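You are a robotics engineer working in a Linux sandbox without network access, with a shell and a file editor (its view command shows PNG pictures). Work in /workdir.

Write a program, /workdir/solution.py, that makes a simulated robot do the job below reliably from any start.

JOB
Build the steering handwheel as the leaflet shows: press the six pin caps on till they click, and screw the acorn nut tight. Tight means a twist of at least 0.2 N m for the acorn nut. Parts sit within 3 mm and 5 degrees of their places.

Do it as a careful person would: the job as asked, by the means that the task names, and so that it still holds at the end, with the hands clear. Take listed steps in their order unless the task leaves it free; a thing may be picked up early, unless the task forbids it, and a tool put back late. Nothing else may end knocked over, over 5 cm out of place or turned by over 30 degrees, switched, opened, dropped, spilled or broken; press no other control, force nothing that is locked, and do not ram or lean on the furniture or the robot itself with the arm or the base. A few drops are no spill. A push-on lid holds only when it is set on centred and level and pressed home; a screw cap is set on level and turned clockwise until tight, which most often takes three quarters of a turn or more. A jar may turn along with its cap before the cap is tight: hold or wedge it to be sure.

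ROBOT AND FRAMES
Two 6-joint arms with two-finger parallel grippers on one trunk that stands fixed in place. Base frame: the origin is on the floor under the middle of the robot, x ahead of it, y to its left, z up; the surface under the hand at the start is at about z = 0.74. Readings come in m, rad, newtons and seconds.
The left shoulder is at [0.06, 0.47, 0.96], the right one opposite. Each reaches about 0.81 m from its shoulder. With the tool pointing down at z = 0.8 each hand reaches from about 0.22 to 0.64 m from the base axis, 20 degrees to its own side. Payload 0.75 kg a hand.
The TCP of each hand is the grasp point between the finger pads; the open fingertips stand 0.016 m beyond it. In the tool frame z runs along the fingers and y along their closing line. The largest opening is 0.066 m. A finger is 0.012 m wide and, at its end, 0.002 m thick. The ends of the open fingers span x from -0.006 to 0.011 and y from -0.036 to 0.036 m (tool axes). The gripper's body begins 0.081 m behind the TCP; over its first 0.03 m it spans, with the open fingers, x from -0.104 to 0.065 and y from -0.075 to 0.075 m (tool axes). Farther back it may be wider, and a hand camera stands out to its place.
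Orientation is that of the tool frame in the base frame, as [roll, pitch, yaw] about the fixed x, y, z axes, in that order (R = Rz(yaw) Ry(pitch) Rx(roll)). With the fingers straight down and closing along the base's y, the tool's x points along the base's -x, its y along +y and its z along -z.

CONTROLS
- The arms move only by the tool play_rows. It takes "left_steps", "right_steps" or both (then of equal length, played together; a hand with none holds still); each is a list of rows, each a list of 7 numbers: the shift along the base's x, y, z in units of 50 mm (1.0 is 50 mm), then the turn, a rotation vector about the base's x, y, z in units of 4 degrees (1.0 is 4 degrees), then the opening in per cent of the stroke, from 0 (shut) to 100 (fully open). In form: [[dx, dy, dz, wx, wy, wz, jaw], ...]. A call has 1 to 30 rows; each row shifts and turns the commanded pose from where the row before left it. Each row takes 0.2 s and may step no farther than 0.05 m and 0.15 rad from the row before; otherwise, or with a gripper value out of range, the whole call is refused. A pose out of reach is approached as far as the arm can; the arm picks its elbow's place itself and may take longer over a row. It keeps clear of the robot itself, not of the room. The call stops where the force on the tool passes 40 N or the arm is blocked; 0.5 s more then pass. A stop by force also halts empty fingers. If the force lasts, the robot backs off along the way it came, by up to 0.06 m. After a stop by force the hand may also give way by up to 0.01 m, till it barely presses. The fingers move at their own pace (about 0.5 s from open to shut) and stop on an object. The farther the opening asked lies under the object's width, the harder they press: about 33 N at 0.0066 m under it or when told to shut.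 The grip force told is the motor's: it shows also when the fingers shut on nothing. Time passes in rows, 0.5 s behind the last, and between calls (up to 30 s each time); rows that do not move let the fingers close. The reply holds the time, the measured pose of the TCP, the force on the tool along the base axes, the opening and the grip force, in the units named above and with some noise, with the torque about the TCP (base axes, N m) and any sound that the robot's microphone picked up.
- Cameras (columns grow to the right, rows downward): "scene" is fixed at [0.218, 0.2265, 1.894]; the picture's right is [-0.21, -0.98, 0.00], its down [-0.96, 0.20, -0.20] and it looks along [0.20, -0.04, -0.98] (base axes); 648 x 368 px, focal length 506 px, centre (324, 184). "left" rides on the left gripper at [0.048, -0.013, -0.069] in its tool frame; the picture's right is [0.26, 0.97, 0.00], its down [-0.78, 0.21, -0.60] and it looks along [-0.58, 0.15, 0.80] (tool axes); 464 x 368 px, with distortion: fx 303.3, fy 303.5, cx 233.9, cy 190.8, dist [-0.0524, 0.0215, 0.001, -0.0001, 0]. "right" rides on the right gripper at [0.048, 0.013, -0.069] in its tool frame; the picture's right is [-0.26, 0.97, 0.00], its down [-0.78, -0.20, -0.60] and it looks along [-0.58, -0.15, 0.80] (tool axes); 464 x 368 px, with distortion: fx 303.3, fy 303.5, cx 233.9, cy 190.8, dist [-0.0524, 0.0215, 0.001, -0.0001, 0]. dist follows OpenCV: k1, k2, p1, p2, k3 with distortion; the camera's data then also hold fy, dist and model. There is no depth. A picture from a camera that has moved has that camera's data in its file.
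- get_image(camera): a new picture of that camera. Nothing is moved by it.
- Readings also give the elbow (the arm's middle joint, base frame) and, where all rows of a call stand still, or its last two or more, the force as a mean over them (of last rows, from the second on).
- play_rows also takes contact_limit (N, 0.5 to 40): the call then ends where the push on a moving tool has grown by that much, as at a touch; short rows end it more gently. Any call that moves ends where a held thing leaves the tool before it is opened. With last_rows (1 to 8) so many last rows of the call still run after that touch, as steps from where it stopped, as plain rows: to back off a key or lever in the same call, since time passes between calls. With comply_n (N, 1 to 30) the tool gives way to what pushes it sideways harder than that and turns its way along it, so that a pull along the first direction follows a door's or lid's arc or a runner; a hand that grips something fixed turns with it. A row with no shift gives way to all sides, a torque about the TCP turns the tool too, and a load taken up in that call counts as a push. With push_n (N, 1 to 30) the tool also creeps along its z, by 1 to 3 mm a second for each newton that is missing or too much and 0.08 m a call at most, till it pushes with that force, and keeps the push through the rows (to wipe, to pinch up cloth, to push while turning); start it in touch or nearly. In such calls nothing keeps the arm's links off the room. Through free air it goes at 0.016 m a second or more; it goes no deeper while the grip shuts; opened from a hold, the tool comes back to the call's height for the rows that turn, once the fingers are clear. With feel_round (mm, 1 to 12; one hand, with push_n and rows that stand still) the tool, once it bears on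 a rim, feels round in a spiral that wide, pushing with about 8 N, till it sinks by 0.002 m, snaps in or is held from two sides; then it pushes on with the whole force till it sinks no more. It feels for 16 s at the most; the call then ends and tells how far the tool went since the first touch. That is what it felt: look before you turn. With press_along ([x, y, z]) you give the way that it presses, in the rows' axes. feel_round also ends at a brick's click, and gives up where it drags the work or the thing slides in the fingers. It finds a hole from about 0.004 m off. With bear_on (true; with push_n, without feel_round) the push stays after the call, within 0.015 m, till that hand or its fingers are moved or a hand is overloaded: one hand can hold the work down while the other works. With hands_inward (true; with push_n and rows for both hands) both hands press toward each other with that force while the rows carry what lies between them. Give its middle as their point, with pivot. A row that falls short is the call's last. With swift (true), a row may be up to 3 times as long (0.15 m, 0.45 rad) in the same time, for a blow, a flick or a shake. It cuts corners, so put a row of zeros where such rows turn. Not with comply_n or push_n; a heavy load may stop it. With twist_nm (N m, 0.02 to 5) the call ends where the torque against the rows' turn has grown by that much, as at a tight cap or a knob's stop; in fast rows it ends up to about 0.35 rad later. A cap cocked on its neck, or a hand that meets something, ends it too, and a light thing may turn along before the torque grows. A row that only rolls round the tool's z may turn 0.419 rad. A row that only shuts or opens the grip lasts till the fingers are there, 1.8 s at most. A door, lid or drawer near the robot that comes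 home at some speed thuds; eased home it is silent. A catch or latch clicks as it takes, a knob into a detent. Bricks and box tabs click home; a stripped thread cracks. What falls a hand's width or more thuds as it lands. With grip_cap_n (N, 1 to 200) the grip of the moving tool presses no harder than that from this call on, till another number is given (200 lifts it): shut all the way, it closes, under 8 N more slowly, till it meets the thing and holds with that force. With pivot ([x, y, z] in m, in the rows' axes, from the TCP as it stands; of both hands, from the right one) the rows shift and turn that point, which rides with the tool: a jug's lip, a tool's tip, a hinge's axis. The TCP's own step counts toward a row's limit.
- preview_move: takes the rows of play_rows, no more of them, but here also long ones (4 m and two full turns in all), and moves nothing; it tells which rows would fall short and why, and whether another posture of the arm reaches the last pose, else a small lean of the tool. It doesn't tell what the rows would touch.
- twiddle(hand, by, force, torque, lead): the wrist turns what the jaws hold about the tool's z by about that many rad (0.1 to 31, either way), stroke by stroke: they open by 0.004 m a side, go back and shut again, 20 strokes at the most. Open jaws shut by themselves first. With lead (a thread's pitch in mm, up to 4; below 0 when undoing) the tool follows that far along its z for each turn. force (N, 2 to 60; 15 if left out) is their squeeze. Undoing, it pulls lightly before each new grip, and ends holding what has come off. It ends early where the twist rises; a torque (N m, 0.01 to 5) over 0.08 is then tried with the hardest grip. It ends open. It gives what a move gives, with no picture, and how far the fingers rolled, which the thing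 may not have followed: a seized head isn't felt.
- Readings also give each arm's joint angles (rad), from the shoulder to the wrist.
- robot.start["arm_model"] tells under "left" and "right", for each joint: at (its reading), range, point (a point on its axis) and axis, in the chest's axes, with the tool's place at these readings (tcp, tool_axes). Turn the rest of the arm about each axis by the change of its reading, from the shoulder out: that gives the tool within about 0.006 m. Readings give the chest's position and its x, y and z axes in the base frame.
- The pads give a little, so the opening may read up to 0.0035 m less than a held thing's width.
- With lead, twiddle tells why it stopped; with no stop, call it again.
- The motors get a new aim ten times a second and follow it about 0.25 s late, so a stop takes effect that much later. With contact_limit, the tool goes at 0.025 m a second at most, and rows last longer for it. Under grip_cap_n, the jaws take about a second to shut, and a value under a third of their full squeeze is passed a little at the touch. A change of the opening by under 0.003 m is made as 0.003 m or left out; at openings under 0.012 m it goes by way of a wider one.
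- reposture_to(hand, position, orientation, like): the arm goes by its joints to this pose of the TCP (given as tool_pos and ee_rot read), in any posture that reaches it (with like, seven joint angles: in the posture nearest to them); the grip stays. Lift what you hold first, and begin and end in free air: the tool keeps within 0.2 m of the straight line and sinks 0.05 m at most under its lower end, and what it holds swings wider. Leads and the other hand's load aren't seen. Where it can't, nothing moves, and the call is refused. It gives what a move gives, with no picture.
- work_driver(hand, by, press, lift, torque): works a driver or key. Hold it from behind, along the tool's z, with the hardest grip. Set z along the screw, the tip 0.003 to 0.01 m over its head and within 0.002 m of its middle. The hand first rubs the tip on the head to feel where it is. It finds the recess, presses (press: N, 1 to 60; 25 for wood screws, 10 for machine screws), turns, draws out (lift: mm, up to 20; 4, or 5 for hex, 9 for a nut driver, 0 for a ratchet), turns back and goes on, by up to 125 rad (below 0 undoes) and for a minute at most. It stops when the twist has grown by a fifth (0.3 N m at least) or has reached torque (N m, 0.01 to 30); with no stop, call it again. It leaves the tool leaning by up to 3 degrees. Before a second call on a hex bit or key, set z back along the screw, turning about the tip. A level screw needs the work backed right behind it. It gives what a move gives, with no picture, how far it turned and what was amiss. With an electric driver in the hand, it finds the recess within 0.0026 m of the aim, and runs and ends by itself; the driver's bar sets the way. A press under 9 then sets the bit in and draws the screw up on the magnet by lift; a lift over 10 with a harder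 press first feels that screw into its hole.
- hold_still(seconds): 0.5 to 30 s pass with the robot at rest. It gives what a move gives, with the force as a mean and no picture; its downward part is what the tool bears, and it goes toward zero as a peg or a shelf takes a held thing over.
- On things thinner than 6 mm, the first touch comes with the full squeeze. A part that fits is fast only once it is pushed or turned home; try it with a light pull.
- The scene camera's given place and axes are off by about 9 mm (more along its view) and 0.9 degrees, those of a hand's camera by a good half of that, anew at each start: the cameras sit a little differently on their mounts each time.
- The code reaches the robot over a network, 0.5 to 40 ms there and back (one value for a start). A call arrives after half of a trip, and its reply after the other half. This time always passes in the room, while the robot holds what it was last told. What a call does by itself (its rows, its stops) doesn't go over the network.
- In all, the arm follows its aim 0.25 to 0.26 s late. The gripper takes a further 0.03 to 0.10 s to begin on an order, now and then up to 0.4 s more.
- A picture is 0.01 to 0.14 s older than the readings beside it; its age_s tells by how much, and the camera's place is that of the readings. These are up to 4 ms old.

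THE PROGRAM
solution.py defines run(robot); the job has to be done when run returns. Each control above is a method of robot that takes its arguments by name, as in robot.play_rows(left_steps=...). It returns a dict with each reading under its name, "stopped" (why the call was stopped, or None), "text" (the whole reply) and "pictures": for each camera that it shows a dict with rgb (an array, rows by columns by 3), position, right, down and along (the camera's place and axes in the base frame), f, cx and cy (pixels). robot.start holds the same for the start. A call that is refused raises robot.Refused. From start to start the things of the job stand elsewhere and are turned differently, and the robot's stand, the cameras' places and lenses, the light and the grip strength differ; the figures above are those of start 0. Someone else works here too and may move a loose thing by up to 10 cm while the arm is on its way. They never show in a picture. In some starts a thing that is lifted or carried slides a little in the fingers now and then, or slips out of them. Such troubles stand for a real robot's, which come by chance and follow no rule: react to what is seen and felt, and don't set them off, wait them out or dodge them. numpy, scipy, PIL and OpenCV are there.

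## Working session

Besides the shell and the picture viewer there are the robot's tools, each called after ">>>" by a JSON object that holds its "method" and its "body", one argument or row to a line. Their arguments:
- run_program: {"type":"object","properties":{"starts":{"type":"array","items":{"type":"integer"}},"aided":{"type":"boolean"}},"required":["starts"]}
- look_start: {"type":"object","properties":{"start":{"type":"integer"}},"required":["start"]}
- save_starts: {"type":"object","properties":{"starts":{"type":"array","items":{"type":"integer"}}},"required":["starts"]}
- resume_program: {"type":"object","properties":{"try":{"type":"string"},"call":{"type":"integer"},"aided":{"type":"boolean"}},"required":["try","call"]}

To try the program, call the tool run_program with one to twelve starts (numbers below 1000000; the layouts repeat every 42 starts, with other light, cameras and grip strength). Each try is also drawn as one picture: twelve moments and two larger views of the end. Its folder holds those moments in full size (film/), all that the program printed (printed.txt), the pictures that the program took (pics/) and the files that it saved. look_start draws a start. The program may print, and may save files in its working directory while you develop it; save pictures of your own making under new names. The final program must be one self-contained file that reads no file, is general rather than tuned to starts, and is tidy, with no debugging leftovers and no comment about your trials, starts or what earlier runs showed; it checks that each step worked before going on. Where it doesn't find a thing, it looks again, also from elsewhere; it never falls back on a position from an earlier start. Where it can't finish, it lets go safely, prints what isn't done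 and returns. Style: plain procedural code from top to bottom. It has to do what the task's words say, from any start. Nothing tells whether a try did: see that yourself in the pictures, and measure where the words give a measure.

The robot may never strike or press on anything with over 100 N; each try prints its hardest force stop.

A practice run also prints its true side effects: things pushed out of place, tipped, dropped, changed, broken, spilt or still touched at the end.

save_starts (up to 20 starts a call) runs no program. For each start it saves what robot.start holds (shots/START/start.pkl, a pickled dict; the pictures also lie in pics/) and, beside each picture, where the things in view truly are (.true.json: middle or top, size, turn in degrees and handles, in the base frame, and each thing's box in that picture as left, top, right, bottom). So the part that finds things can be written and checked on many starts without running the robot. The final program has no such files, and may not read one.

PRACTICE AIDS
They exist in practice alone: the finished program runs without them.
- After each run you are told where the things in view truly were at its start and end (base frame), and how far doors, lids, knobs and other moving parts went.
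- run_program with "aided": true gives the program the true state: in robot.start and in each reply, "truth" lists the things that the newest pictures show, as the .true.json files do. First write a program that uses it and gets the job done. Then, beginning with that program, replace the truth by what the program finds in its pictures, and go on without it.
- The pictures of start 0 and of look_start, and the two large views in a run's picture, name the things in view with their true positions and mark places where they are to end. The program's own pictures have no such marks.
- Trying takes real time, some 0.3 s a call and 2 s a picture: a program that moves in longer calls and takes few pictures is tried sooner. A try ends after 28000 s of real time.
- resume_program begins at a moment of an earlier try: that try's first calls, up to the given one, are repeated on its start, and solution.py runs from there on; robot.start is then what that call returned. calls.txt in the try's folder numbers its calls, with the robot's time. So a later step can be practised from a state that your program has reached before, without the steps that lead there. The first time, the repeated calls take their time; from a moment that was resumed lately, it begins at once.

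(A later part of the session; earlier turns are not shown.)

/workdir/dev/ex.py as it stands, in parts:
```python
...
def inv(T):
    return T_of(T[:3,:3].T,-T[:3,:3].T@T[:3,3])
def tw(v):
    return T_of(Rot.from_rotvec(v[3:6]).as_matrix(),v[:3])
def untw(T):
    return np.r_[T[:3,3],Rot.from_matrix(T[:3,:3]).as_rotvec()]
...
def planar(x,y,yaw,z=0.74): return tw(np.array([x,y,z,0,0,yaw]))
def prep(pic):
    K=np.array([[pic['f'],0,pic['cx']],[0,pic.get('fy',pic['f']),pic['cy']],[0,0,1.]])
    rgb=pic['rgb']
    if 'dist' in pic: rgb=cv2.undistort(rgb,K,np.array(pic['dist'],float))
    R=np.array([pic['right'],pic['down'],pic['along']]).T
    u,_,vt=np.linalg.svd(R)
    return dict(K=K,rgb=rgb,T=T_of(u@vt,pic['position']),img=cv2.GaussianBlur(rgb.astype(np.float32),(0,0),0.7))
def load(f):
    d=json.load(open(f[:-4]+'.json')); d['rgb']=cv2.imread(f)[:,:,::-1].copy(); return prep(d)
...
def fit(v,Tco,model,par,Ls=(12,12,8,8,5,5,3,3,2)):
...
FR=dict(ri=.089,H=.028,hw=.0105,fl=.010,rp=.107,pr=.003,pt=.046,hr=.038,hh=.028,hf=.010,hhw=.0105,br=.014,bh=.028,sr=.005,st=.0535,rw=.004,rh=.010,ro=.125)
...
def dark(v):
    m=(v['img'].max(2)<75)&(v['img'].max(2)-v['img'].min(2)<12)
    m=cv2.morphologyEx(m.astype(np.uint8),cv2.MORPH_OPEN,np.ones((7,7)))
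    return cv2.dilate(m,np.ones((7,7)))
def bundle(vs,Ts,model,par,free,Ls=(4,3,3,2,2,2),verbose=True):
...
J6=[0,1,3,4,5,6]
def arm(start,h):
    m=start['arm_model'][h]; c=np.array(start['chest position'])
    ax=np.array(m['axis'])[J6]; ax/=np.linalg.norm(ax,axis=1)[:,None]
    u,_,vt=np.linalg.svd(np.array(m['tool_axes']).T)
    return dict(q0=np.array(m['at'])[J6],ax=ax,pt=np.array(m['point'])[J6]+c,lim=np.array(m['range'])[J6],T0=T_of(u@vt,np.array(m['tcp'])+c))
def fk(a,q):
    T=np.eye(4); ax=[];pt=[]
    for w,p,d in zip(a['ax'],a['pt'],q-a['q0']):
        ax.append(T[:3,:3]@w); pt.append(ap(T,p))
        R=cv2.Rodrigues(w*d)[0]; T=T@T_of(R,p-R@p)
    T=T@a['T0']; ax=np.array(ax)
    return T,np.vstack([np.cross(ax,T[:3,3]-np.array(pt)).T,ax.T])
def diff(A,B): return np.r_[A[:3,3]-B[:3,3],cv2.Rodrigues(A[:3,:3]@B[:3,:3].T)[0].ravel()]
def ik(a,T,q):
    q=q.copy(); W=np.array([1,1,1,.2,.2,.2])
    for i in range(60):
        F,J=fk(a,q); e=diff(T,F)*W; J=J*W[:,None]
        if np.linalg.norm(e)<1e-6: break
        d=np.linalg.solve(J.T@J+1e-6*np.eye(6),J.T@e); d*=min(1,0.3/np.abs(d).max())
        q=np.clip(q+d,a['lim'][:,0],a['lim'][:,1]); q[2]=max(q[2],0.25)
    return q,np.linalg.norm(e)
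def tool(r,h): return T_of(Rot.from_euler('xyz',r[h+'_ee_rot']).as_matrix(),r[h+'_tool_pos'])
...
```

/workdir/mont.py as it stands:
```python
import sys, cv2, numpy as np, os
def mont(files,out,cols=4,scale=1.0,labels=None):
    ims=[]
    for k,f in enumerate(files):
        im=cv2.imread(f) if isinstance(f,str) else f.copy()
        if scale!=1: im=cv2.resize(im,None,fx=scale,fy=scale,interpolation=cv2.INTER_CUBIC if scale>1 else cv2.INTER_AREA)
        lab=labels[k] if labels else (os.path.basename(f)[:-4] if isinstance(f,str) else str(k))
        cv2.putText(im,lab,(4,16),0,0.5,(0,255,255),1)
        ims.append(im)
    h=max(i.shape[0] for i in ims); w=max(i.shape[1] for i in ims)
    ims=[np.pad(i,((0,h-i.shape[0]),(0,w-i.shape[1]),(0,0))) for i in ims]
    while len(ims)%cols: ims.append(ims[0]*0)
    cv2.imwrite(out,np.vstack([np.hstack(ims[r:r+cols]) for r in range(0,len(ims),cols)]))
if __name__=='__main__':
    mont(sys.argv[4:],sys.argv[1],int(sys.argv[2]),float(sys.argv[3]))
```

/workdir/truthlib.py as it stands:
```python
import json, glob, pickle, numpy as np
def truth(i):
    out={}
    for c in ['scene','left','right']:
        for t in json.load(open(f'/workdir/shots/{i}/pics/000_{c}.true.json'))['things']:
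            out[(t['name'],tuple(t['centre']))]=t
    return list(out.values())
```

```bash
cd /workdir/dev; cat > t2.py <<'E'
from ex import *
import sys; sys.path.insert(0,'..')
from mont import mont
FR.update(ri=.0923,H=.0256,hw=.0096,fl=.008,rp=.1087,pr=.0029,pt=.0434,hr=.04,hh=.0256,hf=.008,hhw=.0096,br=.016,bh=.0256,sr=.005,st=.0535,rw=.0045,rh=.0064)
out={}
allv=[];allT=[]
for s in (1,8,9,19):
    D=pickle.load(open(f'../runs/005_start{s}/log.pkl','rb'))
    t=[t for t in D['start']['truth'] if t['name']=='wheel frame'][0]
    W=planar(*t['centre'][:2],np.radians(t['yaw']))
    for h in('left','right'):
        rows=[]; last=None
        for e in D['log']:
            if e['cam']!=h or e['tag']!='frame': continue
            v=prep(e['pic']); v['mask']=dark(v); best=None
            for dy in (0,-3,3,-6,6):
                T0=inv(v['T'] if last is None else v['T']@last)@W@tw(np.array([0,0,0,0,0,np.radians(dy)]))
                T,q,n=fit(v,T0,frame,FR,(20,20,12,12,8,8,5,5,3,3,2))
                if best is None or q>best[1]: best=(T,q,n)
                if q>0.68: break
            T,q,n=best; Tt=W@inv(T)
            if q>0.6: last=inv(v['T'])@Tt; rows.append((e['r'],e['cmd'][h],v['T'],T,q,n))
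            if q>0.7 and n>500 and s!=8: allv.append(v); allT.append(T)
            print(s,h,'%.2f'%q,n,end=' | ')
        print()
        out[s,h]=dict(rows=rows,W=W,a=arm(D['start'],h))
pickle.dump(out,open('../tmp/cal.pkl','wb'))
print(len(allv))
par,_=bundle(allv[::3],allT[::3],frame,FR,[k for k in FR if k!='ro'],(3,2,2))
E
time python3 t2.py | cut -c1-400
```

```text
1 left 0.45 482 | 1 left 0.84 995 | 1 left 0.83 996 | 1 left 0.83 1031 | 1 left 0.87 1025 | 1 left 0.55 692 | 1 left 0.83 1216 | 1 left 0.87 1109 | 1 left 0.82 946 | 1 left 0.48 566 | 1 left 0.50 513 | 1 left 0.48 420 | 1 left 0.52 428 | 1 left 0.85 845 | 1 left 0.83 943 | 1 left 0.55 516 | 1 left 0.57 695 | 1 left 0.85 1181 | 
1 right 0.86 941 | 1 right 0.87 1115 | 1 right 0.88 1065 | 1 right 0.87 1059 | 1 right 0.51 500 | 1 right 0.46 747 | 1 right 0.85 1029 | 1 right 0.86 996 | 1 right 0.85 848 | 1 right 0.83 999 | 1 right 0.85 947 | 1 right 0.47 489 | 1 right 0.87 960 | 1 right 0.87 1015 | 1 right 0.86 1038 | 1 right 0.51 607 | 1 right 0.83 1210 | 1 right 0.88 1060 | 
8 left 0.76 940 | 8 left 0.75 944 | 8 left 0.75 904 | 8 left 0.75 965 | 8 left 0.59 623 | 8 left 0.74 1155 | 8 left 0.75 1012 | 8 left 0.49 282 | 8 left 0.73 997 | 8 left 0.45 594 | 8 left 0.47 532 | 8 left 0.48 564 | 8 left 0.47 566 | 8 left 0.52 631 | 8 left 0.72 1095 | 8 left 0.50 552 | 8 left 0.48 473 | 8 left 0.52 512 | 
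8 right 0.49 472 | 8 right 0.48 485 | 8 right 0.48 356 | 8 right 0.49 477 | 8 right 0.51 199 | 8 right 0.83 1158 | 8 right 0.51 379 | 8 right 0.46 597 | 8 right 0.87 952 | 8 right 0.46 468 | 8 right 0.83 806 | 8 right 0.85 1126 | 8 right 0.82 1008 | 8 right 0.81 1017 | 8 right 0.85 1042 | 8 right 0.84 1000 | 8 right 0.84 1042 | 8 right 0.82 802 | 
9 left 0.84 948 | 9 left 0.86 989 | 9 left 0.50 529 | 9 left 0.85 1046 | 9 left 0.51 417 | 9 left 0.50 278 | 9 left 0.47 363 | 9 left 0.85 1100 | 9 left 0.49 379 | 9 left 0.46 375 | 9 left 0.44 444 | 9 left 0.84 1050 | 9 left 0.49 360 | 9 left 0.57 414 | 9 left 0.56 89 | 9 left 0.47 614 | 9 left 0.84 1099 | 9 left 0.84 1039 | 
9 right 0.46 760 | 9 right 0.84 949 | 9 right 0.84 1063 | 9 right 0.88 980 | 9 right 0.57 779 | 9 right 0.85 1039 | 9 right 0.82 1039 | 9 right 0.85 874 | 9 right 0.83 601 | 9 right 0.84 1174 | 9 right 0.85 1147 | 9 right 0.85 1095 | 9 right 0.83 1046 | 9 right 0.85 960 | 9 right 0.82 1031 | 9 right 0.85 1002 | 9 right 0.85 1036 | 9 right 0.85 1014 | 
19 left 0.84 952 | 19 left 0.85 1052 | 19 left 0.82 982 | 19 left 0.85 1093 | 19 left 0.85 1081 | 19 left 0.84 915 | 19 left 0.86 985 | 19 left 0.86 1093 | 19 left 0.84 1027 | 19 left 0.83 1042 | 19 left 0.86 1171 | 19 left 0.83 1087 | 19 left 0.89 1039 | 19 left 0.83 1072 | 19 left 0.81 879 | 19 left 0.83 635 | 19 left 0.81 957 | 19 left 0.86 1031 | 
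19 right 0.50 388 | 19 right 0.81 711 | 19 right 0.82 888 | 19 right 0.79 869 | 19 right 0.52 462 | 19 right 0.83 953 | 19 right 0.83 902 | 19 right 0.52 330 | 19 right 0.48 349 | 19 right 0.46 468 | 19 right 0.48 442 | 19 right 0.43 466 | 19 right 0.46 420 | 19 right 0.87 1123 | 19 right 0.44 473 | 19 right 0.52 299 | 19 right 0.83 1009 | 19 right 0.87 1180 | 
73
median |r| 0.23003086274399878 {'ri': '92.24+-0.01', 'H': '25.64+-0.03', 'hw': '9.67+-0.01', 'fl': '7.99+-0.04', 'rp': '108.83+-0.01', 'pr': '2.95+-0.01', 'pt': '43.02+-0.04', 'hr': '39.93+-0.01', 'hh': '25.66+-0.03', 'hf': '8.01+-0.04', 'hhw': '9.48+-0.01', 'br': '16.08+-0.02', 'bh': '25.54+-0.04', 'sr': '4.86+-0.01', 'st': '53.61+-0.04', 'rw': '4.67+-0.01', 'rh': '6.40+-0.03'}
real	1m1.039s
user	1m0.827s
sys	0m0.660s
```

```bash
cd /workdir/dev; cat > t3.py <<'E'
from ex import *
np.set_printoptions(suppress=True,linewidth=200)
D=pickle.load(open('../tmp/cal.pkl','rb'))
for key in [(19,'left'),(9,'right'),(1,'right')]:
    d=D[key]; h=key[1]; print(key)
    for r,cmd,Tc,Tco,q,n in d['rows']:
        Tt=tool(r,h); Ttrue=d['W']@inv(Tco)@inv(Tc)@Tt
        e=diff(Ttrue,Tt); el=untw(inv(Tt)@Ttrue)
        print(np.round(np.array(r[h+'_joint angles'])[J6],2),'base',np.round(e[:3]*1e3,1),np.round(np.degrees(e[3:]),2),'tool',np.round(el[:3]*1e3,1),np.round(np.degrees(el[3:]),2))
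E
python3 t3.py
```

```text
(19, 'left')
[1.03 0.74 1.05 0.   1.35 1.08] base [ 2.5 -1.9 -3.8] [-0.28 -0.09 -1.99] tool [-2.4 -2.   3.8] [ 0.29 -0.08  1.99]
[1.06 0.53 1.32 0.01 1.3  0.65] base [ 1.8 -3.6 -3.7] [-0.23 -0.21 -1.9 ] tool [-3.1 -2.6  3.6] [ 0.1  -0.29  1.9 ]
[0.96 0.64 1.28 0.02 1.28 0.07] base [ 0.6 -4.7 -4.2] [-0.15 -0.37 -1.94] tool [-4.3 -2.4  4. ] [-0.31 -0.33  1.92]
[ 1.18  0.6   1.14 -0.22  1.47  0.2 ] base [ 0.4 -4.6 -3.9] [ 0.1  -0.1  -1.92] tool [-4.2 -2.9  3.2] [-0.2  -0.4   1.87]
[ 0.76  0.62  1.09  0.02  1.45 -0.78] base [-0.6 -4.7 -4.6] [-0.04 -0.79 -1.93] tool [-4.7 -0.7  4.6] [-0.8  -0.03  1.92]
[ 0.88  0.42  1.48  0.05  1.31 -0.72] base [-1.8 -5.2 -4.4] [-0.17 -0.78 -1.99] tool [-5.3 -1.4  4.4] [-0.81 -0.    1.98]
[ 0.92  0.47  1.46  0.03  1.24 -0.55] base [-1.1 -5.1 -4.3] [-0.09 -0.73 -1.96] tool [-5.  -1.5  4.3] [-0.72 -0.1   1.96]
[1.02 0.42 1.34 0.01 1.4  0.47] base [ 1.4 -3.7 -4. ] [-0.2  -0.35 -1.93] tool [-3.2 -2.5  3.9] [-0.06 -0.4   1.93]
[ 0.8   0.61  1.25  0.21  1.35 -0.35] base [-0.5 -5.2 -4.3] [-0.25 -0.83 -1.77] tool [-4.4 -1.9  4.8] [-0.64 -0.22  1.85]
[ 0.73  0.62  1.27  0.02  1.29 -1.04] base [-1.8 -4.2 -3.9] [-0.12 -0.78 -1.92] tool [-4.5 -0.8  4. ] [-0.79  0.12  1.92]
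[ 0.85  0.16  1.64  0.02  1.36 -0.48] base [-1.  -5.  -3.8] [ 0.04 -0.73 -1.95] tool [-4.6 -2.   3.8] [-0.73 -0.09  1.95]
[1.   0.56 1.24 0.04 1.4  0.4 ] base [ 1.2 -3.8 -4.2] [-0.2  -0.3  -1.93] tool [-3.4 -2.5  4. ] [-0.14 -0.35  1.93]
[ 0.92  0.29  1.49  0.02  1.39 -0.51] base [-1.1 -5.3 -4.2] [-0.08 -0.79 -1.89] tool [-5.1 -1.7  4.2] [-0.79 -0.13  1.89]
[ 0.99  0.76  0.85  0.02  1.55 -0.09] base [-0.  -4.9 -3.9] [-0.12 -0.55 -1.96] tool [-4.3 -2.3  3.9] [-0.44 -0.33  1.96]
[1.11 0.98 0.74 0.   1.42 0.78] base [ 2.1 -3.6 -4. ] [-0.31 -0.2  -1.93] tool [-3.1 -2.8  4. ] [ 0.22 -0.29  1.93]
[ 1.02  0.73  1.27 -0.23  1.    0.97] base [ 3.1 -3.8 -2.5] [ 0.22 -0.07 -1.98] tool [-3.  -3.3  3.3] [ 0.26 -0.06  1.98]
[ 0.73  0.57  1.41  0.13  1.17 -1.22] base [-2.6 -4.6 -4.2] [-0.24 -1.09 -1.87] tool [-4.7 -0.7  4.8] [-0.9   0.23  1.97]
[ 0.94  0.39  1.55  0.03  1.22 -0.24] base [-0.3 -5.1 -3.9] [-0.08 -0.57 -1.98] tool [-4.6 -2.2  3.9] [-0.52 -0.24  1.98]
(9, 'right')
[ 0.7   0.65  1.26  0.09  1.19 -0.79] base [ 2.7 -7.8 -0.2] [-1.17  0.46 -1.92] tool [ 7.5 -3.5 -0.6] [-0.16  1.15  1.98]
[ 0.53  0.89  0.53  0.16  1.72 -1.39] base [ 4.9 -6.2 -1.2] [-1.35  1.17 -2.18] tool [ 7.7 -2.3 -0.1] [-1.23  0.75  2.42]
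[ 0.81  1.06  0.34 -0.01  1.72 -0.98] base [ 3.4 -9.1 -1. ] [-1.22  0.49 -2.27] tool [ 9.6 -1.3  0.9] [-0.74  1.12  2.25]
[0.98 0.3  1.5  0.01 1.19 0.02] base [  2.2 -10.   -0.2] [-1.1   0.25 -1.98] tool [ 6.8 -7.6 -0.9] [0.72 1.02 1.91]
[ 0.81  0.72  1.06  0.08  1.25 -0.46] base [ 2.7 -8.8 -0.6] [-1.12  0.53 -1.92] tool [ 7.5 -5.3 -0.5] [0.11 1.18 1.95]
[ 0.74  0.95  0.7   0.17  1.36 -0.92] base [ 4.2 -7.1 -0.9] [-1.22  0.75 -2.02] tool [ 7.4 -3.7 -0.7] [-0.38  1.18  2.15]
[ 0.57  0.84  1.07  0.3   1.28 -1.58] base [ 4.5 -6.1 -0.5] [-1.41  1.16 -1.76] tool [ 7.3 -1.1 -1.6] [-1.13  0.59  2.19]
[0.88 0.45 1.36 0.02 1.36 0.02] base [ 1.3 -9.   1.6] [-1.33  0.16 -1.9 ] tool [ 6.  -6.8 -1.5] [0.69 1.08 1.94]
[ 0.79  0.56  1.13  0.02  1.47 -0.34] base [ 2.  -8.9  1. ] [-1.26  0.23 -2.03] tool [ 7.2 -5.6 -1.1] [0.32 1.2  2.06]
[ 0.68  0.85  0.59  0.07  1.78 -0.76] base [ 3.1 -7.8  0.6] [-1.36  0.31 -2.24] tool [ 7.3 -4.  -1. ] [-0.16  1.15  2.37]
[ 0.81  0.91  0.68 -0.    1.62 -0.57] base [ 3.5 -8.   1.2] [-1.26  0.1  -2.09] tool [ 7.2 -4.9 -1. ] [0.03 1.18 2.14]
[ 0.97  0.81  0.79  0.01  1.57 -0.04] base [ 2.3 -9.   1.1] [-1.3   0.03 -1.98] tool [ 6.3 -6.8 -1. ] [0.62 1.08 2.02]
[ 0.74  1.03  0.55  0.08  1.54 -0.89] base [ 3.9 -7.4 -0.1] [-1.33  0.39 -2.23] tool [ 7.6 -3.5 -0.5] [-0.29  1.24  2.29]
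[ 0.66  0.86  0.79  0.02  1.53 -0.76] base [ 3.3 -7.7  1.2] [-1.28  0.26 -2.01] tool [ 7.1 -4.4 -1.4] [-0.08  1.21  2.06]
[ 0.67  0.86  0.74  0.02  1.58 -0.81] base [ 3.5 -7.9  0.4] [-1.33  0.34 -2.24] tool [ 7.5 -4.1 -0.5] [-0.24  1.26  2.29]
[0.93 0.82 0.78 0.01 1.55 0.67] base [-1.1 -6.5  0.9] [-1.55  0.   -2.12] tool [ 2.8 -6.  -0.9] [1.47 0.41 2.14]
(1, 'right')
[ 0.66  0.55  1.44  0.09  1.13 -1.  ] base [ 4.  -7.8  1.6] [-0.1   3.68 -1.82] tool [ 7.8 -3.4 -2.4] [-3.51 -0.17  2.12]
[ 0.52  0.63  1.07  0.09  1.49 -1.75] base [ 3.6 -3.8  0.9] [ 0.31  3.84 -0.89] tool [ 5.1 -0.3 -1.4] [-2.67 -2.71  1.08]
[ 0.55  0.46  1.5   0.02  1.22 -0.87] base [ 3.1 -6.7  1.7] [ 0.45  3.87 -1.55] tool [ 6.1 -4.  -1.9] [-3.9   0.11  1.52]
[ 0.56  0.46  1.48  0.02  1.25 -0.93] base [ 3.  -7.9  1. ] [ 0.32  3.84 -1.72] tool [ 7.6 -3.6 -1.1] [-3.88 -0.07  1.67]
[ 0.5   0.72  1.03  0.01  1.43 -1.62] base [ 3.5 -4.8  0.9] [ 0.4   3.91 -1.23] tool [ 5.9 -0.4 -1. ] [-3.12 -2.41  1.2 ]
[ 0.59  0.6   1.41  0.23  1.26 -0.48] base [ 3.6 -7.7  3. ] [ 0.58  3.83 -0.98] tool [ 4.5 -6.4 -4.6] [-3.53  1.38  1.28]
[0.69 0.73 1.13 0.42 1.2  1.72] base [-0.4 -6.   4.4] [ 0.67  3.25 -0.47] tool [-3.3 -2.7 -6.1] [2.33 1.88 1.5 ]
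[ 1.06  0.92  0.6  -0.01  1.64  1.13] base [  2.2 -12.5   1.8] [-0.48  3.62 -1.04] tool [ -3.2 -12.3  -1.5] [0.77 3.59 0.95]
[ 0.9   0.81  0.96 -0.01  1.4   1.42] base [-1.  -8.5  2.2] [-0.2   3.36 -1.1 ] tool [-3.3 -8.  -1.9] [1.84 2.86 0.98]
[ 0.9   0.54  1.56 -0.05  0.92  0.42] base [  3.2 -11.7   0. ] [-0.32  3.55 -1.78] tool [  2.8 -11.8  -0.5] [-1.17  3.25  1.99]
[ 0.9   0.58  1.1  -0.01  1.46  1.24] base [ -0.6 -10.8   1.1] [ 0.    3.31 -0.93] tool [ -3.1 -10.4  -1. ] [1.12 3.13 0.9 ]
[0.85 0.58 1.21 0.12 1.18 0.9 ] base [  0.1 -10.7   1. ] [ 0.05  3.48 -1.  ] tool [ -1.1 -10.2  -3.1] [0.27 3.2  1.67]
[ 0.95  0.18  1.84 -0.14  1.15  0.16] base [  3.2 -12.3   2.2] [-0.57  3.83 -2.01] tool [  7.1 -10.8  -0.8] [-2.5   3.21  1.58]
[ 0.78  0.6   1.07  0.01  1.47 -0.11] base [  1.  -11.7   0.9] [ 0.    3.9  -0.94] tool [ 8.5 -8.1 -1. ] [-3.03  2.43  0.98]
```

```bash
cd /workdir/dev; cat > t4.py <<'E'
from ex import *
from scipy.optimize import least_squares
np.set_printoptions(suppress=True,linewidth=200,precision=2)
D=pickle.load(open('../tmp/cal.pkl','rb'))
def grav(a,q):
    T,J=fk(a,q); return J[2]
for mode in (0,1,2,3):
  print('mode',mode)
  for key,d in D.items():
    h=key[1]; a=d['a']; data=[]
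    for r,cmd,Tc,Tco,q,n in d['rows']:
        Tt=tool(r,h); X=inv(Tt)@Tc
        data.append([r,cmd,Tc,Tco,X])
    Xm=tw(np.mean([untw(x[4]) for x in data],0))
    rows=[]
    for r,cmd,Tc,Tco,X in data:
        Tt=Tc@inv(Xm); q,_=ik(a,Tt,np.array(r[h+'_joint angles'])[J6]); qc,_=ik(a,cmd,q)
        rows.append((q,qc-q,d['W']@inv(Tco)@inv(Xm),grav(a,q),Tt))
    def res(x):
        out=[]
        for q,e,Tm,g,Tt in rows:
            dq=x[:6].copy()
            if mode in(1,3): dq+=x[15:21]*np.tanh(e/0.002)
            if mode in(2,3): dq+=x[21:27]*g
            T=planar(*x[12:15],z=0)@fk(a,q+dq)[0]@tw(x[6:12])
            out.append(diff(T,Tm)*[1e3,1e3,1e3,200,200,200])
        return np.r_[np.ravel(out),x*np.r_[[5]*6,[50]*3,[15]*3,300,300,10,[20]*6,[3]*6]]
    s=least_squares(res,np.zeros(27)); r=s.fun[:-27].reshape(-1,6)
    print(key,len(rows),'rms mm',r[:,:3].std(0),'deg',r[:,3:].std(0)/200*57.3, *([] if mode in(1,2) else ['\n    off',np.degrees(s.x[:6]),'cam',s.x[6:9]*1e3,np.degrees(s.x[9:12])]), *(['\n    bl',np.degrees(s.x[15:21]),'g',np.degrees(s.x[21:27])] if mode==3 else []))
E
python3 t4.py
```

```text
mode 0
(1, 'left') 10 rms mm [0.54 0.43 1.13] deg [0.08 0.05 0.15] 
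    off [ 0.8   0.4   0.41 -3.25 -0.13  2.91] cam [-5.16 -1.45 -4.86] [-0.57  0.27 -0.32]
(1, 'right') 14 rms mm [0.62 0.71 0.58] deg [0.09 0.14 0.19] 
    off [-1.74  0.03 -0.07  2.29  2.67  0.06] cam [ 1.74 -3.1  -0.93] [-0.5   0.15  0.01]
(8, 'left') 8 rms mm [0.09 0.24 0.32] deg [0.04 0.03 0.07] 
    off [ 0.94  0.29 -0.55 -3.65  1.18 -2.39] cam [ 7.95 -7.24 -2.83] [0.24 0.42 0.26]
(8, 'right') 10 rms mm [0.48 0.19 0.46] deg [0.11 0.14 0.12] 
    off [ 1.77 -0.27  0.49 -3.4  -2.59 -0.9 ] cam [-6.89 -5.79  1.35] [-0.38 -0.9  -0.1 ]
(9, 'left') 7 rms mm [0.23 0.22 0.29] deg [0.07 0.03 0.04] 
    off [-1.36 -0.58  0.75  5.51 -1.68  0.68] cam [ 2.29  2.21 -8.3 ] [-0.79 -0.22 -0.07]
(9, 'right') 16 rms mm [0.42 0.53 0.52] deg [0.06 0.11 0.09] 
    off [-0.32  0.07 -0.01 -0.66  1.16  2.26] cam [ 4.07 -1.83 -1.15] [ 0.1  -0.14  0.25]
(19, 'left') 18 rms mm [0.2  0.2  0.25] deg [0.04 0.05 0.04] 
    off [ 0.35 -0.   -0.12 -0.18 -0.57 -1.71] cam [-3.45 -0.44  4.67] [-0.19  0.37  0.19]
(19, 'right') 8 rms mm [0.12 0.35 0.56] deg [0.06 0.07 0.06] 
    off [-1.03 -0.4   0.34  4.52 -1.09 -1.59] cam [-0.29 -3.37 -1.  ] [-0.02 -0.72 -0.18]
mode 1
(1, 'left') 10 rms mm [0.54 0.44 1.08] deg [0.07 0.05 0.14]
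(1, 'right') 14 rms mm [0.61 0.73 0.53] deg [0.1  0.13 0.19]
(8, 'left') 8 rms mm [0.07 0.23 0.31] deg [0.04 0.02 0.05]
(8, 'right') 10 rms mm [0.45 0.14 0.46] deg [0.1  0.14 0.11]
(9, 'left') 7 rms mm [0.23 0.18 0.16] deg [0.06 0.03 0.05]
(9, 'right') 16 rms mm [0.41 0.51 0.51] deg [0.07 0.11 0.07]
(19, 'left') 18 rms mm [0.19 0.21 0.22] deg [0.04 0.05 0.04]
(19, 'right') 8 rms mm [0.11 0.31 0.51] deg [0.06 0.06 0.06]
mode 2
(1, 'left') 10 rms mm [0.53 0.43 1.12] deg [0.08 0.05 0.16]
(1, 'right') 14 rms mm [0.61 0.65 0.63] deg [0.07 0.14 0.19]
(8, 'left') 8 rms mm [0.08 0.22 0.29] deg [0.03 0.02 0.07]
(8, 'right') 10 rms mm [0.4  0.23 0.44] deg [0.1  0.12 0.12]
(9, 'left') 7 rms mm [0.23 0.21 0.28] deg [0.06 0.04 0.04]
(9, 'right') 16 rms mm [0.44 0.44 0.45] deg [0.06 0.11 0.1 ]
(19, 'left') 18 rms mm [0.19 0.19 0.25] deg [0.04 0.04 0.04]
(19, 'right') 8 rms mm [0.17 0.3  0.34] deg [0.08 0.06 0.06]
mode 3
(1, 'left') 10 rms mm [0.53 0.42 1.08] deg [0.07 0.05 0.14] 
    off [ 0.98  0.76  0.39 -3.14 -0.03  2.91] cam [-5.14 -1.66 -4.83] [-0.47  0.22 -0.32] 
    bl [-0.17  0.02 -0.02  0.2   0.05 -0.13] g [-0.    0.54  0.31 -2.26 -3.01  0.  ]
(1, 'right') 14 rms mm [0.57 0.65 0.57] deg [0.06 0.13 0.19] 
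    off [-1.85 -0.52 -0.64  2.34  2.65  0.09] cam [ 1.87 -3.03  0.13] [-0.48  0.18  0.01] 
    bl [-0.01 -0.04  0.02 -0.    0.01 -0.03] g [ 0.   -0.53 -3.04 -3.25  2.   -0.01]
(8, 'left') 8 rms mm [0.08 0.21 0.28] deg [0.03 0.02 0.05] 
    off [ 0.96  0.02  0.19 -3.4   1.26 -2.34] cam [ 7.75 -7.13 -2.32] [0.22 0.42 0.26] 
    bl [-0.04  0.01 -0.    0.21 -0.01 -0.08] g [ 0.   -0.37  2.45 -1.51 -4.5  -0.  ]
(8, 'right') 10 rms mm [0.37 0.17 0.44] deg [0.09 0.11 0.1 ] 
    off [ 2.12 -1.25  1.16 -3.23 -2.33 -0.82] cam [-6.67 -5.52  3.73] [-0.39 -0.84 -0.09] 
    bl [-0.45  0.03  0.36  0.09  0.15  0.1 ] g [-0.   -1.15  2.62 -3.86  1.49  0.  ]
(9, 'left') 7 rms mm [0.22 0.19 0.15] deg [0.04 0.03 0.04] 
    off [-1.41 -0.65  0.7   5.37 -1.75  0.72] cam [ 2.52  2.31 -7.03] [-0.78 -0.12 -0.08] 
    bl [-0.    0.04 -0.01 -0.12  0.04  0.01] g [-0.    0.33 -0.78 -3.1  -0.33  0.  ]
(9, 'right') 16 rms mm [0.42 0.43 0.45] deg [0.06 0.11 0.08] 
    off [-0.44 -1.08  0.81 -0.53  1.32  2.31] cam [ 3.9  -1.34  1.24] [ 0.18 -0.13  0.26] 
    bl [-0.06 -0.01 -0.02  0.04 -0.02 -0.08] g [ 0.   -1.43  2.05 -2.28 -3.01  0.02]
(19, 'left') 18 rms mm [0.18 0.19 0.21] deg [0.04 0.04 0.04] 
    off [ 0.34 -0.1   0.3  -0.18 -0.54 -1.69] cam [-3.33 -0.26  4.82] [-0.22  0.37  0.19] 
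    bl [ 0.02  0.01  0.02 -0.03  0.01 -0.03] g [-0.   -0.18  1.52 -0.81 -0.07 -0.01]
(19, 'right') 8 rms mm [0.15 0.26 0.21] deg [0.07 0.04 0.06] 
    off [-1.12 -1.54  1.29  4.52 -0.96 -1.69] cam [-0.3  -3.14  0.48] [ 0.02 -0.66 -0.19] 
    bl [-0.04 -0.04 -0.49 -0.03 -0.04 -0.06] g [-0.   -1.79  4.59  0.69 -6.1  -0.  ]
```

```bash
cd /workdir/dev; cat > t5.py <<'E'
from ex import *
import sys; sys.path.insert(0,'..')
from mont import mont
ims=[];lab=[]
for s,h in ((1,'left'),(8,'left'),(9,'right'),(19,'right')):
    D=pickle.load(open(f'../runs/005_start{s}/log.pkl','rb'))
    es=[e for e in D['log'] if e['cam']==h]
    for e in [es[0],es[2],es[3],es[6]]:
        ims.append(e['pic']['rgb'][:,:,::-1]); lab.append(f"{s} {h} {e['r'][h+'_width']}")
    print(s,h,{k:es[0]['pic'][k] for k in('f','fy','cx','cy','dist')},es[0]['pic']['rgb'].shape, np.round(untw(inv(tool(es[0]['r'],h))@prep(es[0]['pic'])['T']),4))
mont(ims,'../tmp/a.png',4,labels=lab)
E
python3 t5.py; python3 - <<'E'
import pickle,numpy as np
for i in range(0,42,3):
    d=pickle.load(open(f'/workdir/shots/{i}/start.pkl','rb'))
    print(i,[(round(d['pictures'][h]['f']),round(d['pictures'][h]['cx']),d['pictures'][h]['rgb'].shape[1],d['pictures'][h].get('dist',[0])[0]) for h in('left','right','scene')])
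E
```

```text
1 left {'f': 303.3, 'fy': 303.5, 'cx': 233.9, 'cy': 190.8, 'dist': array([-0.0524,  0.0215,  0.001 , -0.0001,  0.    ])} (368, 464, 3) [ 0.0478 -0.0128 -0.0695 -0.5455 -0.4206  1.2647]
8 left {'f': 303.3, 'fy': 303.5, 'cx': 233.9, 'cy': 190.8, 'dist': array([-0.0524,  0.0215,  0.001 , -0.0001,  0.    ])} (368, 464, 3) [ 0.0479 -0.0131 -0.0698 -0.5454 -0.4187  1.2644]
9 right {'f': 303.3, 'fy': 303.5, 'cx': 233.9, 'cy': 190.8, 'dist': array([-0.0524,  0.0215,  0.001 , -0.0001,  0.    ])} (368, 464, 3) [ 0.048   0.0128 -0.0686 -0.4491 -0.5834  1.7579]
19 right {'f': 303.3, 'fy': 303.5, 'cx': 233.9, 'cy': 190.8, 'dist': array([-0.0524,  0.0215,  0.001 , -0.0001,  0.    ])} (368, 464, 3) [ 0.0475  0.0124 -0.0689 -0.4462 -0.5805  1.7611]
0 [(303, 234, 464, np.float64(-0.0524)), (303, 234, 464, np.float64(-0.0524)), (506, 324, 648, 0)]
3 [(303, 234, 464, np.float64(-0.0524)), (303, 234, 464, np.float64(-0.0524)), (434, 324, 648, 0)]
6 [(303, 234, 464, np.float64(-0.0524)), (303, 234, 464, np.float64(-0.0524)), (458, 324, 648, 0)]
9 [(303, 234, 464, np.float64(-0.0524)), (303, 234, 464, np.float64(-0.0524)), (418, 324, 648, 0)]
12 [(303, 234, 464, np.float64(-0.0524)), (303, 234, 464, np.float64(-0.0524)), (506, 324, 648, 0)]
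15 [(303, 234, 464, np.float64(-0.0524)), (303, 234, 464, np.float64(-0.0524)), (403, 324, 648, 0)]
18 [(303, 234, 464, np.float64(-0.0524)), (303, 234, 464, np.float64(-0.0524)), (447, 324, 648, 0)]
21 [(303, 234, 464, np.float64(-0.0524)), (303, 234, 464, np.float64(-0.0524)), (435, 324, 648, 0)]
24 [(303, 234, 464, np.float64(-0.0524)), (303, 234, 464, np.float64(-0.0524)), (505, 324, 648, 0)]
27 [(303, 234, 464, np.float64(-0.0524)), (303, 234, 464, np.float64(-0.0524)), (490, 324, 648, 0)]
30 [(303, 234, 464, np.float64(-0.0524)), (303, 234, 464, np.float64(-0.0524)), (407, 324, 648, 0)]
33 [(303, 234, 464, np.float64(-0.0524)), (303, 234, 464, np.float64(-0.0524)), (466, 324, 648, 0)]
36 [(303, 234, 464, np.float64(-0.0524)), (303, 234, 464, np.float64(-0.0524)), (467, 324, 648, 0)]
39 [(303, 234, 464, np.float64(-0.0524)), (303, 234, 464, np.float64(-0.0524)), (506, 324, 648, 0)]
```

View /workdir/tmp/a.png

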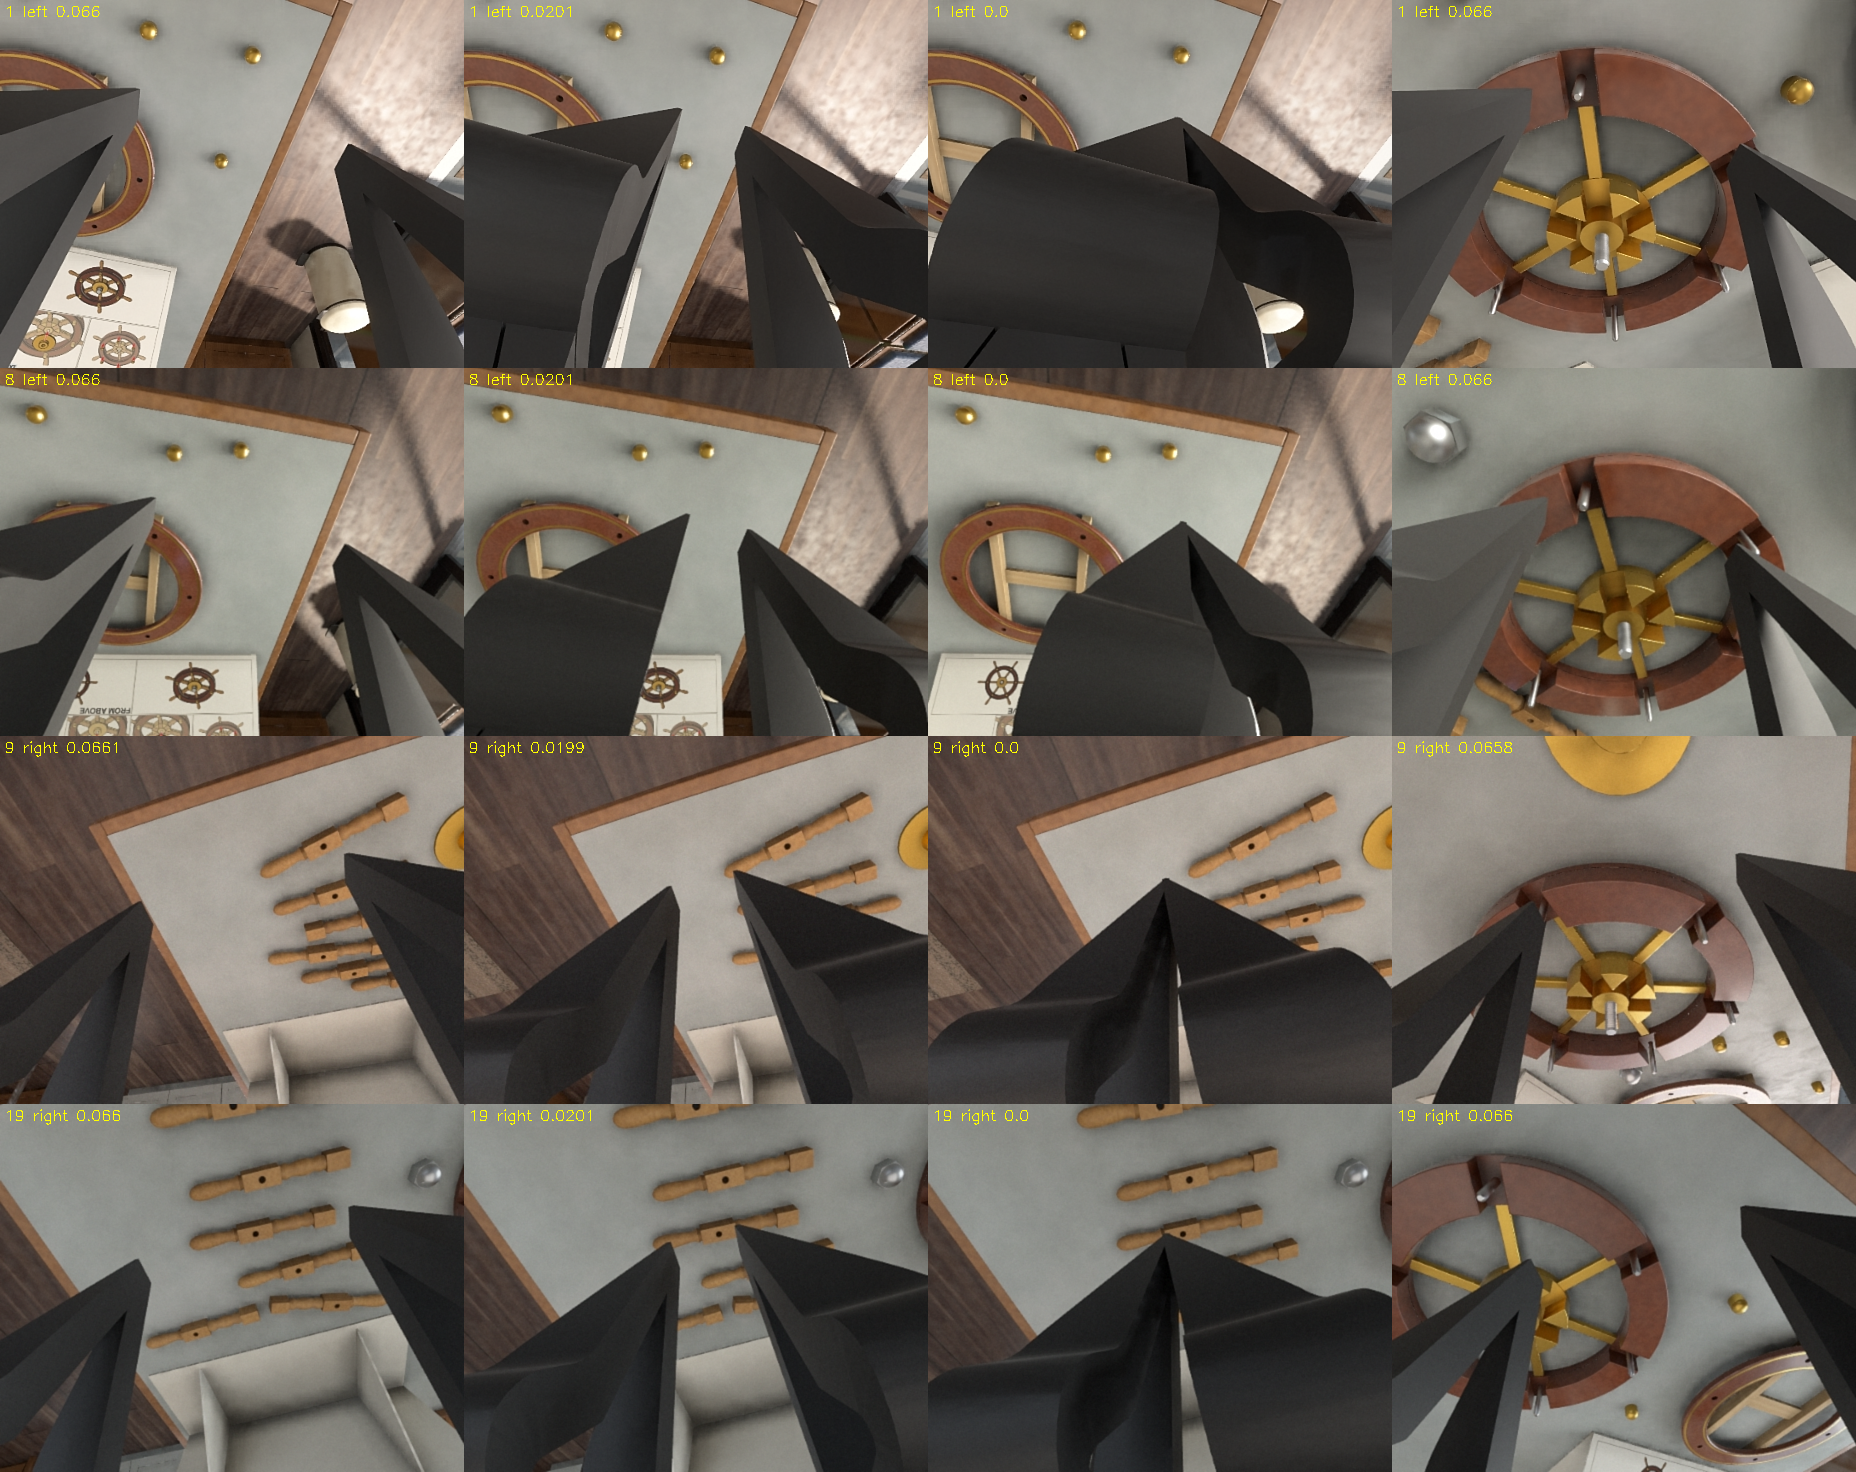

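```bash
cd /workdir; python3 - <<'E'
from truthlib import *
np.set_printoptions(precision=3,suppress=True,linewidth=200)
L=np.array([.06,.47]);R=np.array([.06,-.47])
d=lambda p,s:np.linalg.norm(np.array(p[:2])-s)
for i in range(42):
    T=truth(i); g=lambda n:[t for t in T if t['name']==n]
    F=np.array(g('wheel frame')[0]['centre'][:2])
    ring=g('face ring')[0]['centre']
    far=[(t['name'][:5],round(min(d(t['centre'],L),d(t['centre'],R)),3)) for t in T if t['name'] in('pin cap','acorn nut','hub plate') and min(d(t['centre'],L),d(t['centre'],R))>0.58]
    sp=[round(d(t['centre'],R),3) for t in g('wheel spoke') if d(t['centre'],R)>0.57]
    near=sorted(round(d(t['centre'],F),3) for t in T if t['name'] in('pin cap','acorn nut'))[:2]
    print(i,'F L %.2f R %.2f'%(d(F,L),d(F,R)),'ring L %.2f F %.2f'%(d(ring,L),d(ring,F)),'minx %.2f'%min(t['centre'][0] for t in T),far,np.array(sp),np.array(near))
E
```

```text
0 F L 0.54 R 0.72 ring L 0.42 F 0.39 minx 0.28 [('pin c', np.float64(0.639)), ('acorn', np.float64(0.7))] [0.631 0.588] [0.157 0.161]
1 F L 0.69 R 0.57 ring L 0.49 F 0.32 minx 0.30 [] [] [0.162 0.171]
2 F L 0.66 R 0.60 ring L 0.48 F 0.30 minx 0.27 [] [] [0.199 0.246]
3 F L 0.78 R 0.65 ring L 0.56 F 0.36 minx 0.38 [('pin c', np.float64(0.708))] [0.576 0.578 0.647] [0.181 0.212]
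4 F L 0.68 R 0.64 ring L 0.52 F 0.36 minx 0.34 [('pin c', np.float64(0.696))] [0.599] [0.176 0.215]
5 F L 0.67 R 0.70 ring L 0.45 F 0.38 minx 0.30 [] [] [0.196 0.215]
6 F L 0.78 R 0.60 ring L 0.54 F 0.37 minx 0.36 [('pin c', np.float64(0.666))] [0.606] [0.196 0.202]
7 F L 0.81 R 0.64 ring L 0.55 F 0.34 minx 0.36 [] [0.595] [0.204 0.248]
8 F L 0.69 R 0.64 ring L 0.52 F 0.32 minx 0.32 [] [0.583 0.585] [0.174 0.201]
9 F L 0.65 R 0.68 ring L 0.49 F 0.34 minx 0.34 [('acorn', np.float64(0.587))] [0.622] [0.165 0.171]
10 F L 0.68 R 0.65 ring L 0.50 F 0.36 minx 0.34 [] [0.595] [0.174 0.178]
11 F L 0.69 R 0.53 ring L 0.47 F 0.29 minx 0.24 [] [] [0.17  0.179]
12 F L 0.77 R 0.51 ring L 0.53 F 0.34 minx 0.28 [('acorn', np.float64(0.682))] [] [0.179 0.202]
13 F L 0.64 R 0.62 ring L 0.47 F 0.32 minx 0.28 [('pin c', np.float64(0.644))] [] [0.204 0.204]
14 F L 0.76 R 0.59 ring L 0.52 F 0.35 minx 0.32 [('pin c', np.float64(0.608))] [0.581] [0.172 0.175]
15 F L 0.65 R 0.63 ring L 0.49 F 0.28 minx 0.28 [] [] [0.19  0.204]
16 F L 0.80 R 0.63 ring L 0.48 F 0.36 minx 0.23 [] [] [0.228 0.235]
17 F L 0.71 R 0.65 ring L 0.52 F 0.29 minx 0.34 [] [0.594] [0.164 0.21 ]
18 F L 0.79 R 0.50 ring L 0.51 F 0.39 minx 0.29 [('pin c', np.float64(0.598)), ('pin c', np.float64(0.7))] [] [0.18 0.21]
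19 F L 0.61 R 0.58 ring L 0.41 F 0.34 minx 0.24 [] [] [0.172 0.197]
20 F L 0.72 R 0.52 ring L 0.48 F 0.36 minx 0.27 [('pin c', np.float64(0.705)), ('pin c', np.float64(0.668))] [] [0.186 0.195]
21 F L 0.74 R 0.63 ring L 0.49 F 0.35 minx 0.30 [] [] [0.193 0.254]
22 F L 0.65 R 0.68 ring L 0.51 F 0.37 minx 0.33 [] [0.593] [0.187 0.188]
23 F L 0.66 R 0.62 ring L 0.45 F 0.32 minx 0.28 [] [] [0.181 0.204]
24 F L 0.72 R 0.61 ring L 0.53 F 0.35 minx 0.35 [] [0.609] [0.159 0.174]
25 F L 0.68 R 0.64 ring L 0.43 F 0.35 minx 0.23 [] [] [0.194 0.207]
26 F L 0.73 R 0.55 ring L 0.56 F 0.36 minx 0.34 [('pin c', np.float64(0.583)), ('pin c', np.float64(0.644)), ('pin c', np.float64(0.718))] [0.602] [0.171 0.203]
27 F L 0.74 R 0.69 ring L 0.39 F 0.40 minx 0.28 [('pin c', np.float64(0.59))] [0.576] [0.164 0.235]
28 F L 0.68 R 0.64 ring L 0.51 F 0.34 minx 0.32 [] [0.597] [0.184 0.201]
29 F L 0.71 R 0.55 ring L 0.47 F 0.34 minx 0.28 [] [] [0.195 0.199]
30 F L 0.79 R 0.54 ring L 0.54 F 0.34 minx 0.28 [('pin c', np.float64(0.599))] [] [0.174 0.188]
31 F L 0.69 R 0.57 ring L 0.47 F 0.37 minx 0.28 [] [] [0.179 0.184]
32 F L 0.69 R 0.65 ring L 0.52 F 0.29 minx 0.33 [] [0.606] [0.196 0.204]
33 F L 0.64 R 0.68 ring L 0.47 F 0.32 minx 0.28 [] [] [0.186 0.188]
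34 F L 0.68 R 0.64 ring L 0.51 F 0.34 minx 0.30 [] [0.619] [0.164 0.211]
35 F L 0.68 R 0.65 ring L 0.43 F 0.33 minx 0.22 [] [] [0.153 0.181]
36 F L 0.71 R 0.61 ring L 0.52 F 0.36 minx 0.34 [('pin c', np.float64(0.602))] [0.6] [0.175 0.179]
37 F L 0.71 R 0.66 ring L 0.53 F 0.35 minx 0.33 [('acorn', np.float64(0.585))] [0.611] [0.157 0.174]
38 F L 0.69 R 0.57 ring L 0.47 F 0.35 minx 0.29 [('pin c', np.float64(0.609))] [] [0.178 0.186]
39 F L 0.72 R 0.68 ring L 0.55 F 0.34 minx 0.38 [('pin c', np.float64(0.639))] [0.639 0.61 ] [0.171 0.202]
40 F L 0.68 R 0.64 ring L 0.51 F 0.32 minx 0.33 [] [0.592] [0.207 0.208]
41 F L 0.76 R 0.58 ring L 0.55 F 0.35 minx 0.35 [('pin c', np.float64(0.645))] [0.604] [0.178 0.19 ]
```

```bash
cd /workdir/dev; cat > t6.py <<'E'
from ex import *
np.set_printoptions(suppress=True,linewidth=200,precision=2)
for s in (1,8,9,19):
    D=pickle.load(open(f'../runs/005_start{s}/log.pkl','rb'))
    for h in('left','right'):
        a=arm(D['start'],h); E=[];Dq=[];prev=None;chk=[]
        for e in D['log']:
            if e['cam']!=h or e['tag']!='frame': continue
            q=np.array(e['r'][h+'_joint angles'])[J6]; qc,_=ik(a,e['cmd'][h],q)
            chk.append(diff(fk(a,q)[0],tool(e['r'],h)))
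            if prev is not None: E.append(qc-q); Dq.append(qc-prev)
            prev=qc
        E=np.degrees(E);Dq=np.degrees(Dq)
        pos=np.array([[np.median(E[Dq[:,j]>3,j]),np.std(E[Dq[:,j]>3,j])] if (Dq[:,j]>3).any() else [np.nan]*2 for j in range(6)])
        neg=np.array([[np.median(E[Dq[:,j]<-3,j]),np.std(E[Dq[:,j]<-3,j])] if (Dq[:,j]<-3).any() else [np.nan]*2 for j in range(6)])
        print(s,h,'pos',pos[:,0],pos[:,1],'neg',neg[:,0],neg[:,1],'fk',np.std(chk,0)[:3]*1e3)
E
python3 t6.py
```

```text
1 left pos [ 0.3  -0.03  0.24 -0.78 -0.21  0.48] [0.15 0.74 0.82 0.1  1.   0.25] neg [ 0.34 -1.57 -0.05 -1.23 -1.91  0.04] [0.11 0.3  1.49 0.13 1.19 0.19] fk [0.32 0.27 0.37]
1 right pos [ 0.06  1.09 -0.29  0.58  1.33  0.38] [0.29 0.83 0.77 0.71 1.52 0.63] neg [ 0.16 -1.31 -2.35 -0.97  0.25  0.06] [0.18 0.22 1.55 0.64 0.64 0.4 ] fk [0.29 0.19 0.36]
8 left pos [ 0.33  1.33  0.04 -0.36 -0.08  0.84] [0.1  1.1  1.25 0.42 1.25 0.26] neg [ 0.45 -1.13 -2.52 -0.96 -0.95  0.19] [0.18 0.51 2.4  0.37 1.93 0.24] fk [0.37 0.3  0.29]
8 right pos [ 0.17 -0.01  0.85 -0.72 -1.03  0.36] [0.34 1.37 1.29 0.39 1.9  0.25] neg [ 0.39 -1.35  0.07 -0.93 -1.71  0.35] [0.16 0.99 2.64 0.59 1.   0.27] fk [0.23 0.26 0.45]
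9 left pos [ 0.33  0.56  0.73 -0.55  0.24  0.65] [0.1  0.67 0.83 0.6  1.1  0.35] neg [ 0.36 -1.17 -1.02 -0.85 -1.18 -0.06] [0.13 0.58 1.09 0.33 1.04 0.2 ] fk [0.29 0.29 0.3 ]
9 right pos [ 0.35 -1.07  0.8  -0.82 -1.24  0.53] [0.25 1.34 1.18 0.28 1.62 0.19] neg [ 0.45 -1.87  1.76 -1.35 -2.4  -0.01] [0.15 0.69 2.66 0.21 0.83 0.49] fk [0.35 0.29 0.35]
19 left pos [ 0.32  0.87  0.89 -0.87  0.2   0.76] [0.25 0.57 0.83 0.06 1.05 0.35] neg [ 0.39 -0.8  -1.24 -1.3  -0.97  0.3 ] [0.15 0.38 1.23 0.41 1.42 0.24] fk [0.3  0.29 0.3 ]
19 right pos [-0.    0.73  0.4  -0.52  0.66  0.26] [0.23 0.41 0.69 0.83 0.74 0.48] neg [ 0.44 -1.03 -1.36 -0.68 -0.78  0.44] [0.28 0.39 1.08 0.61 0.66 0.13] fk [0.31 0.23 0.39]
```

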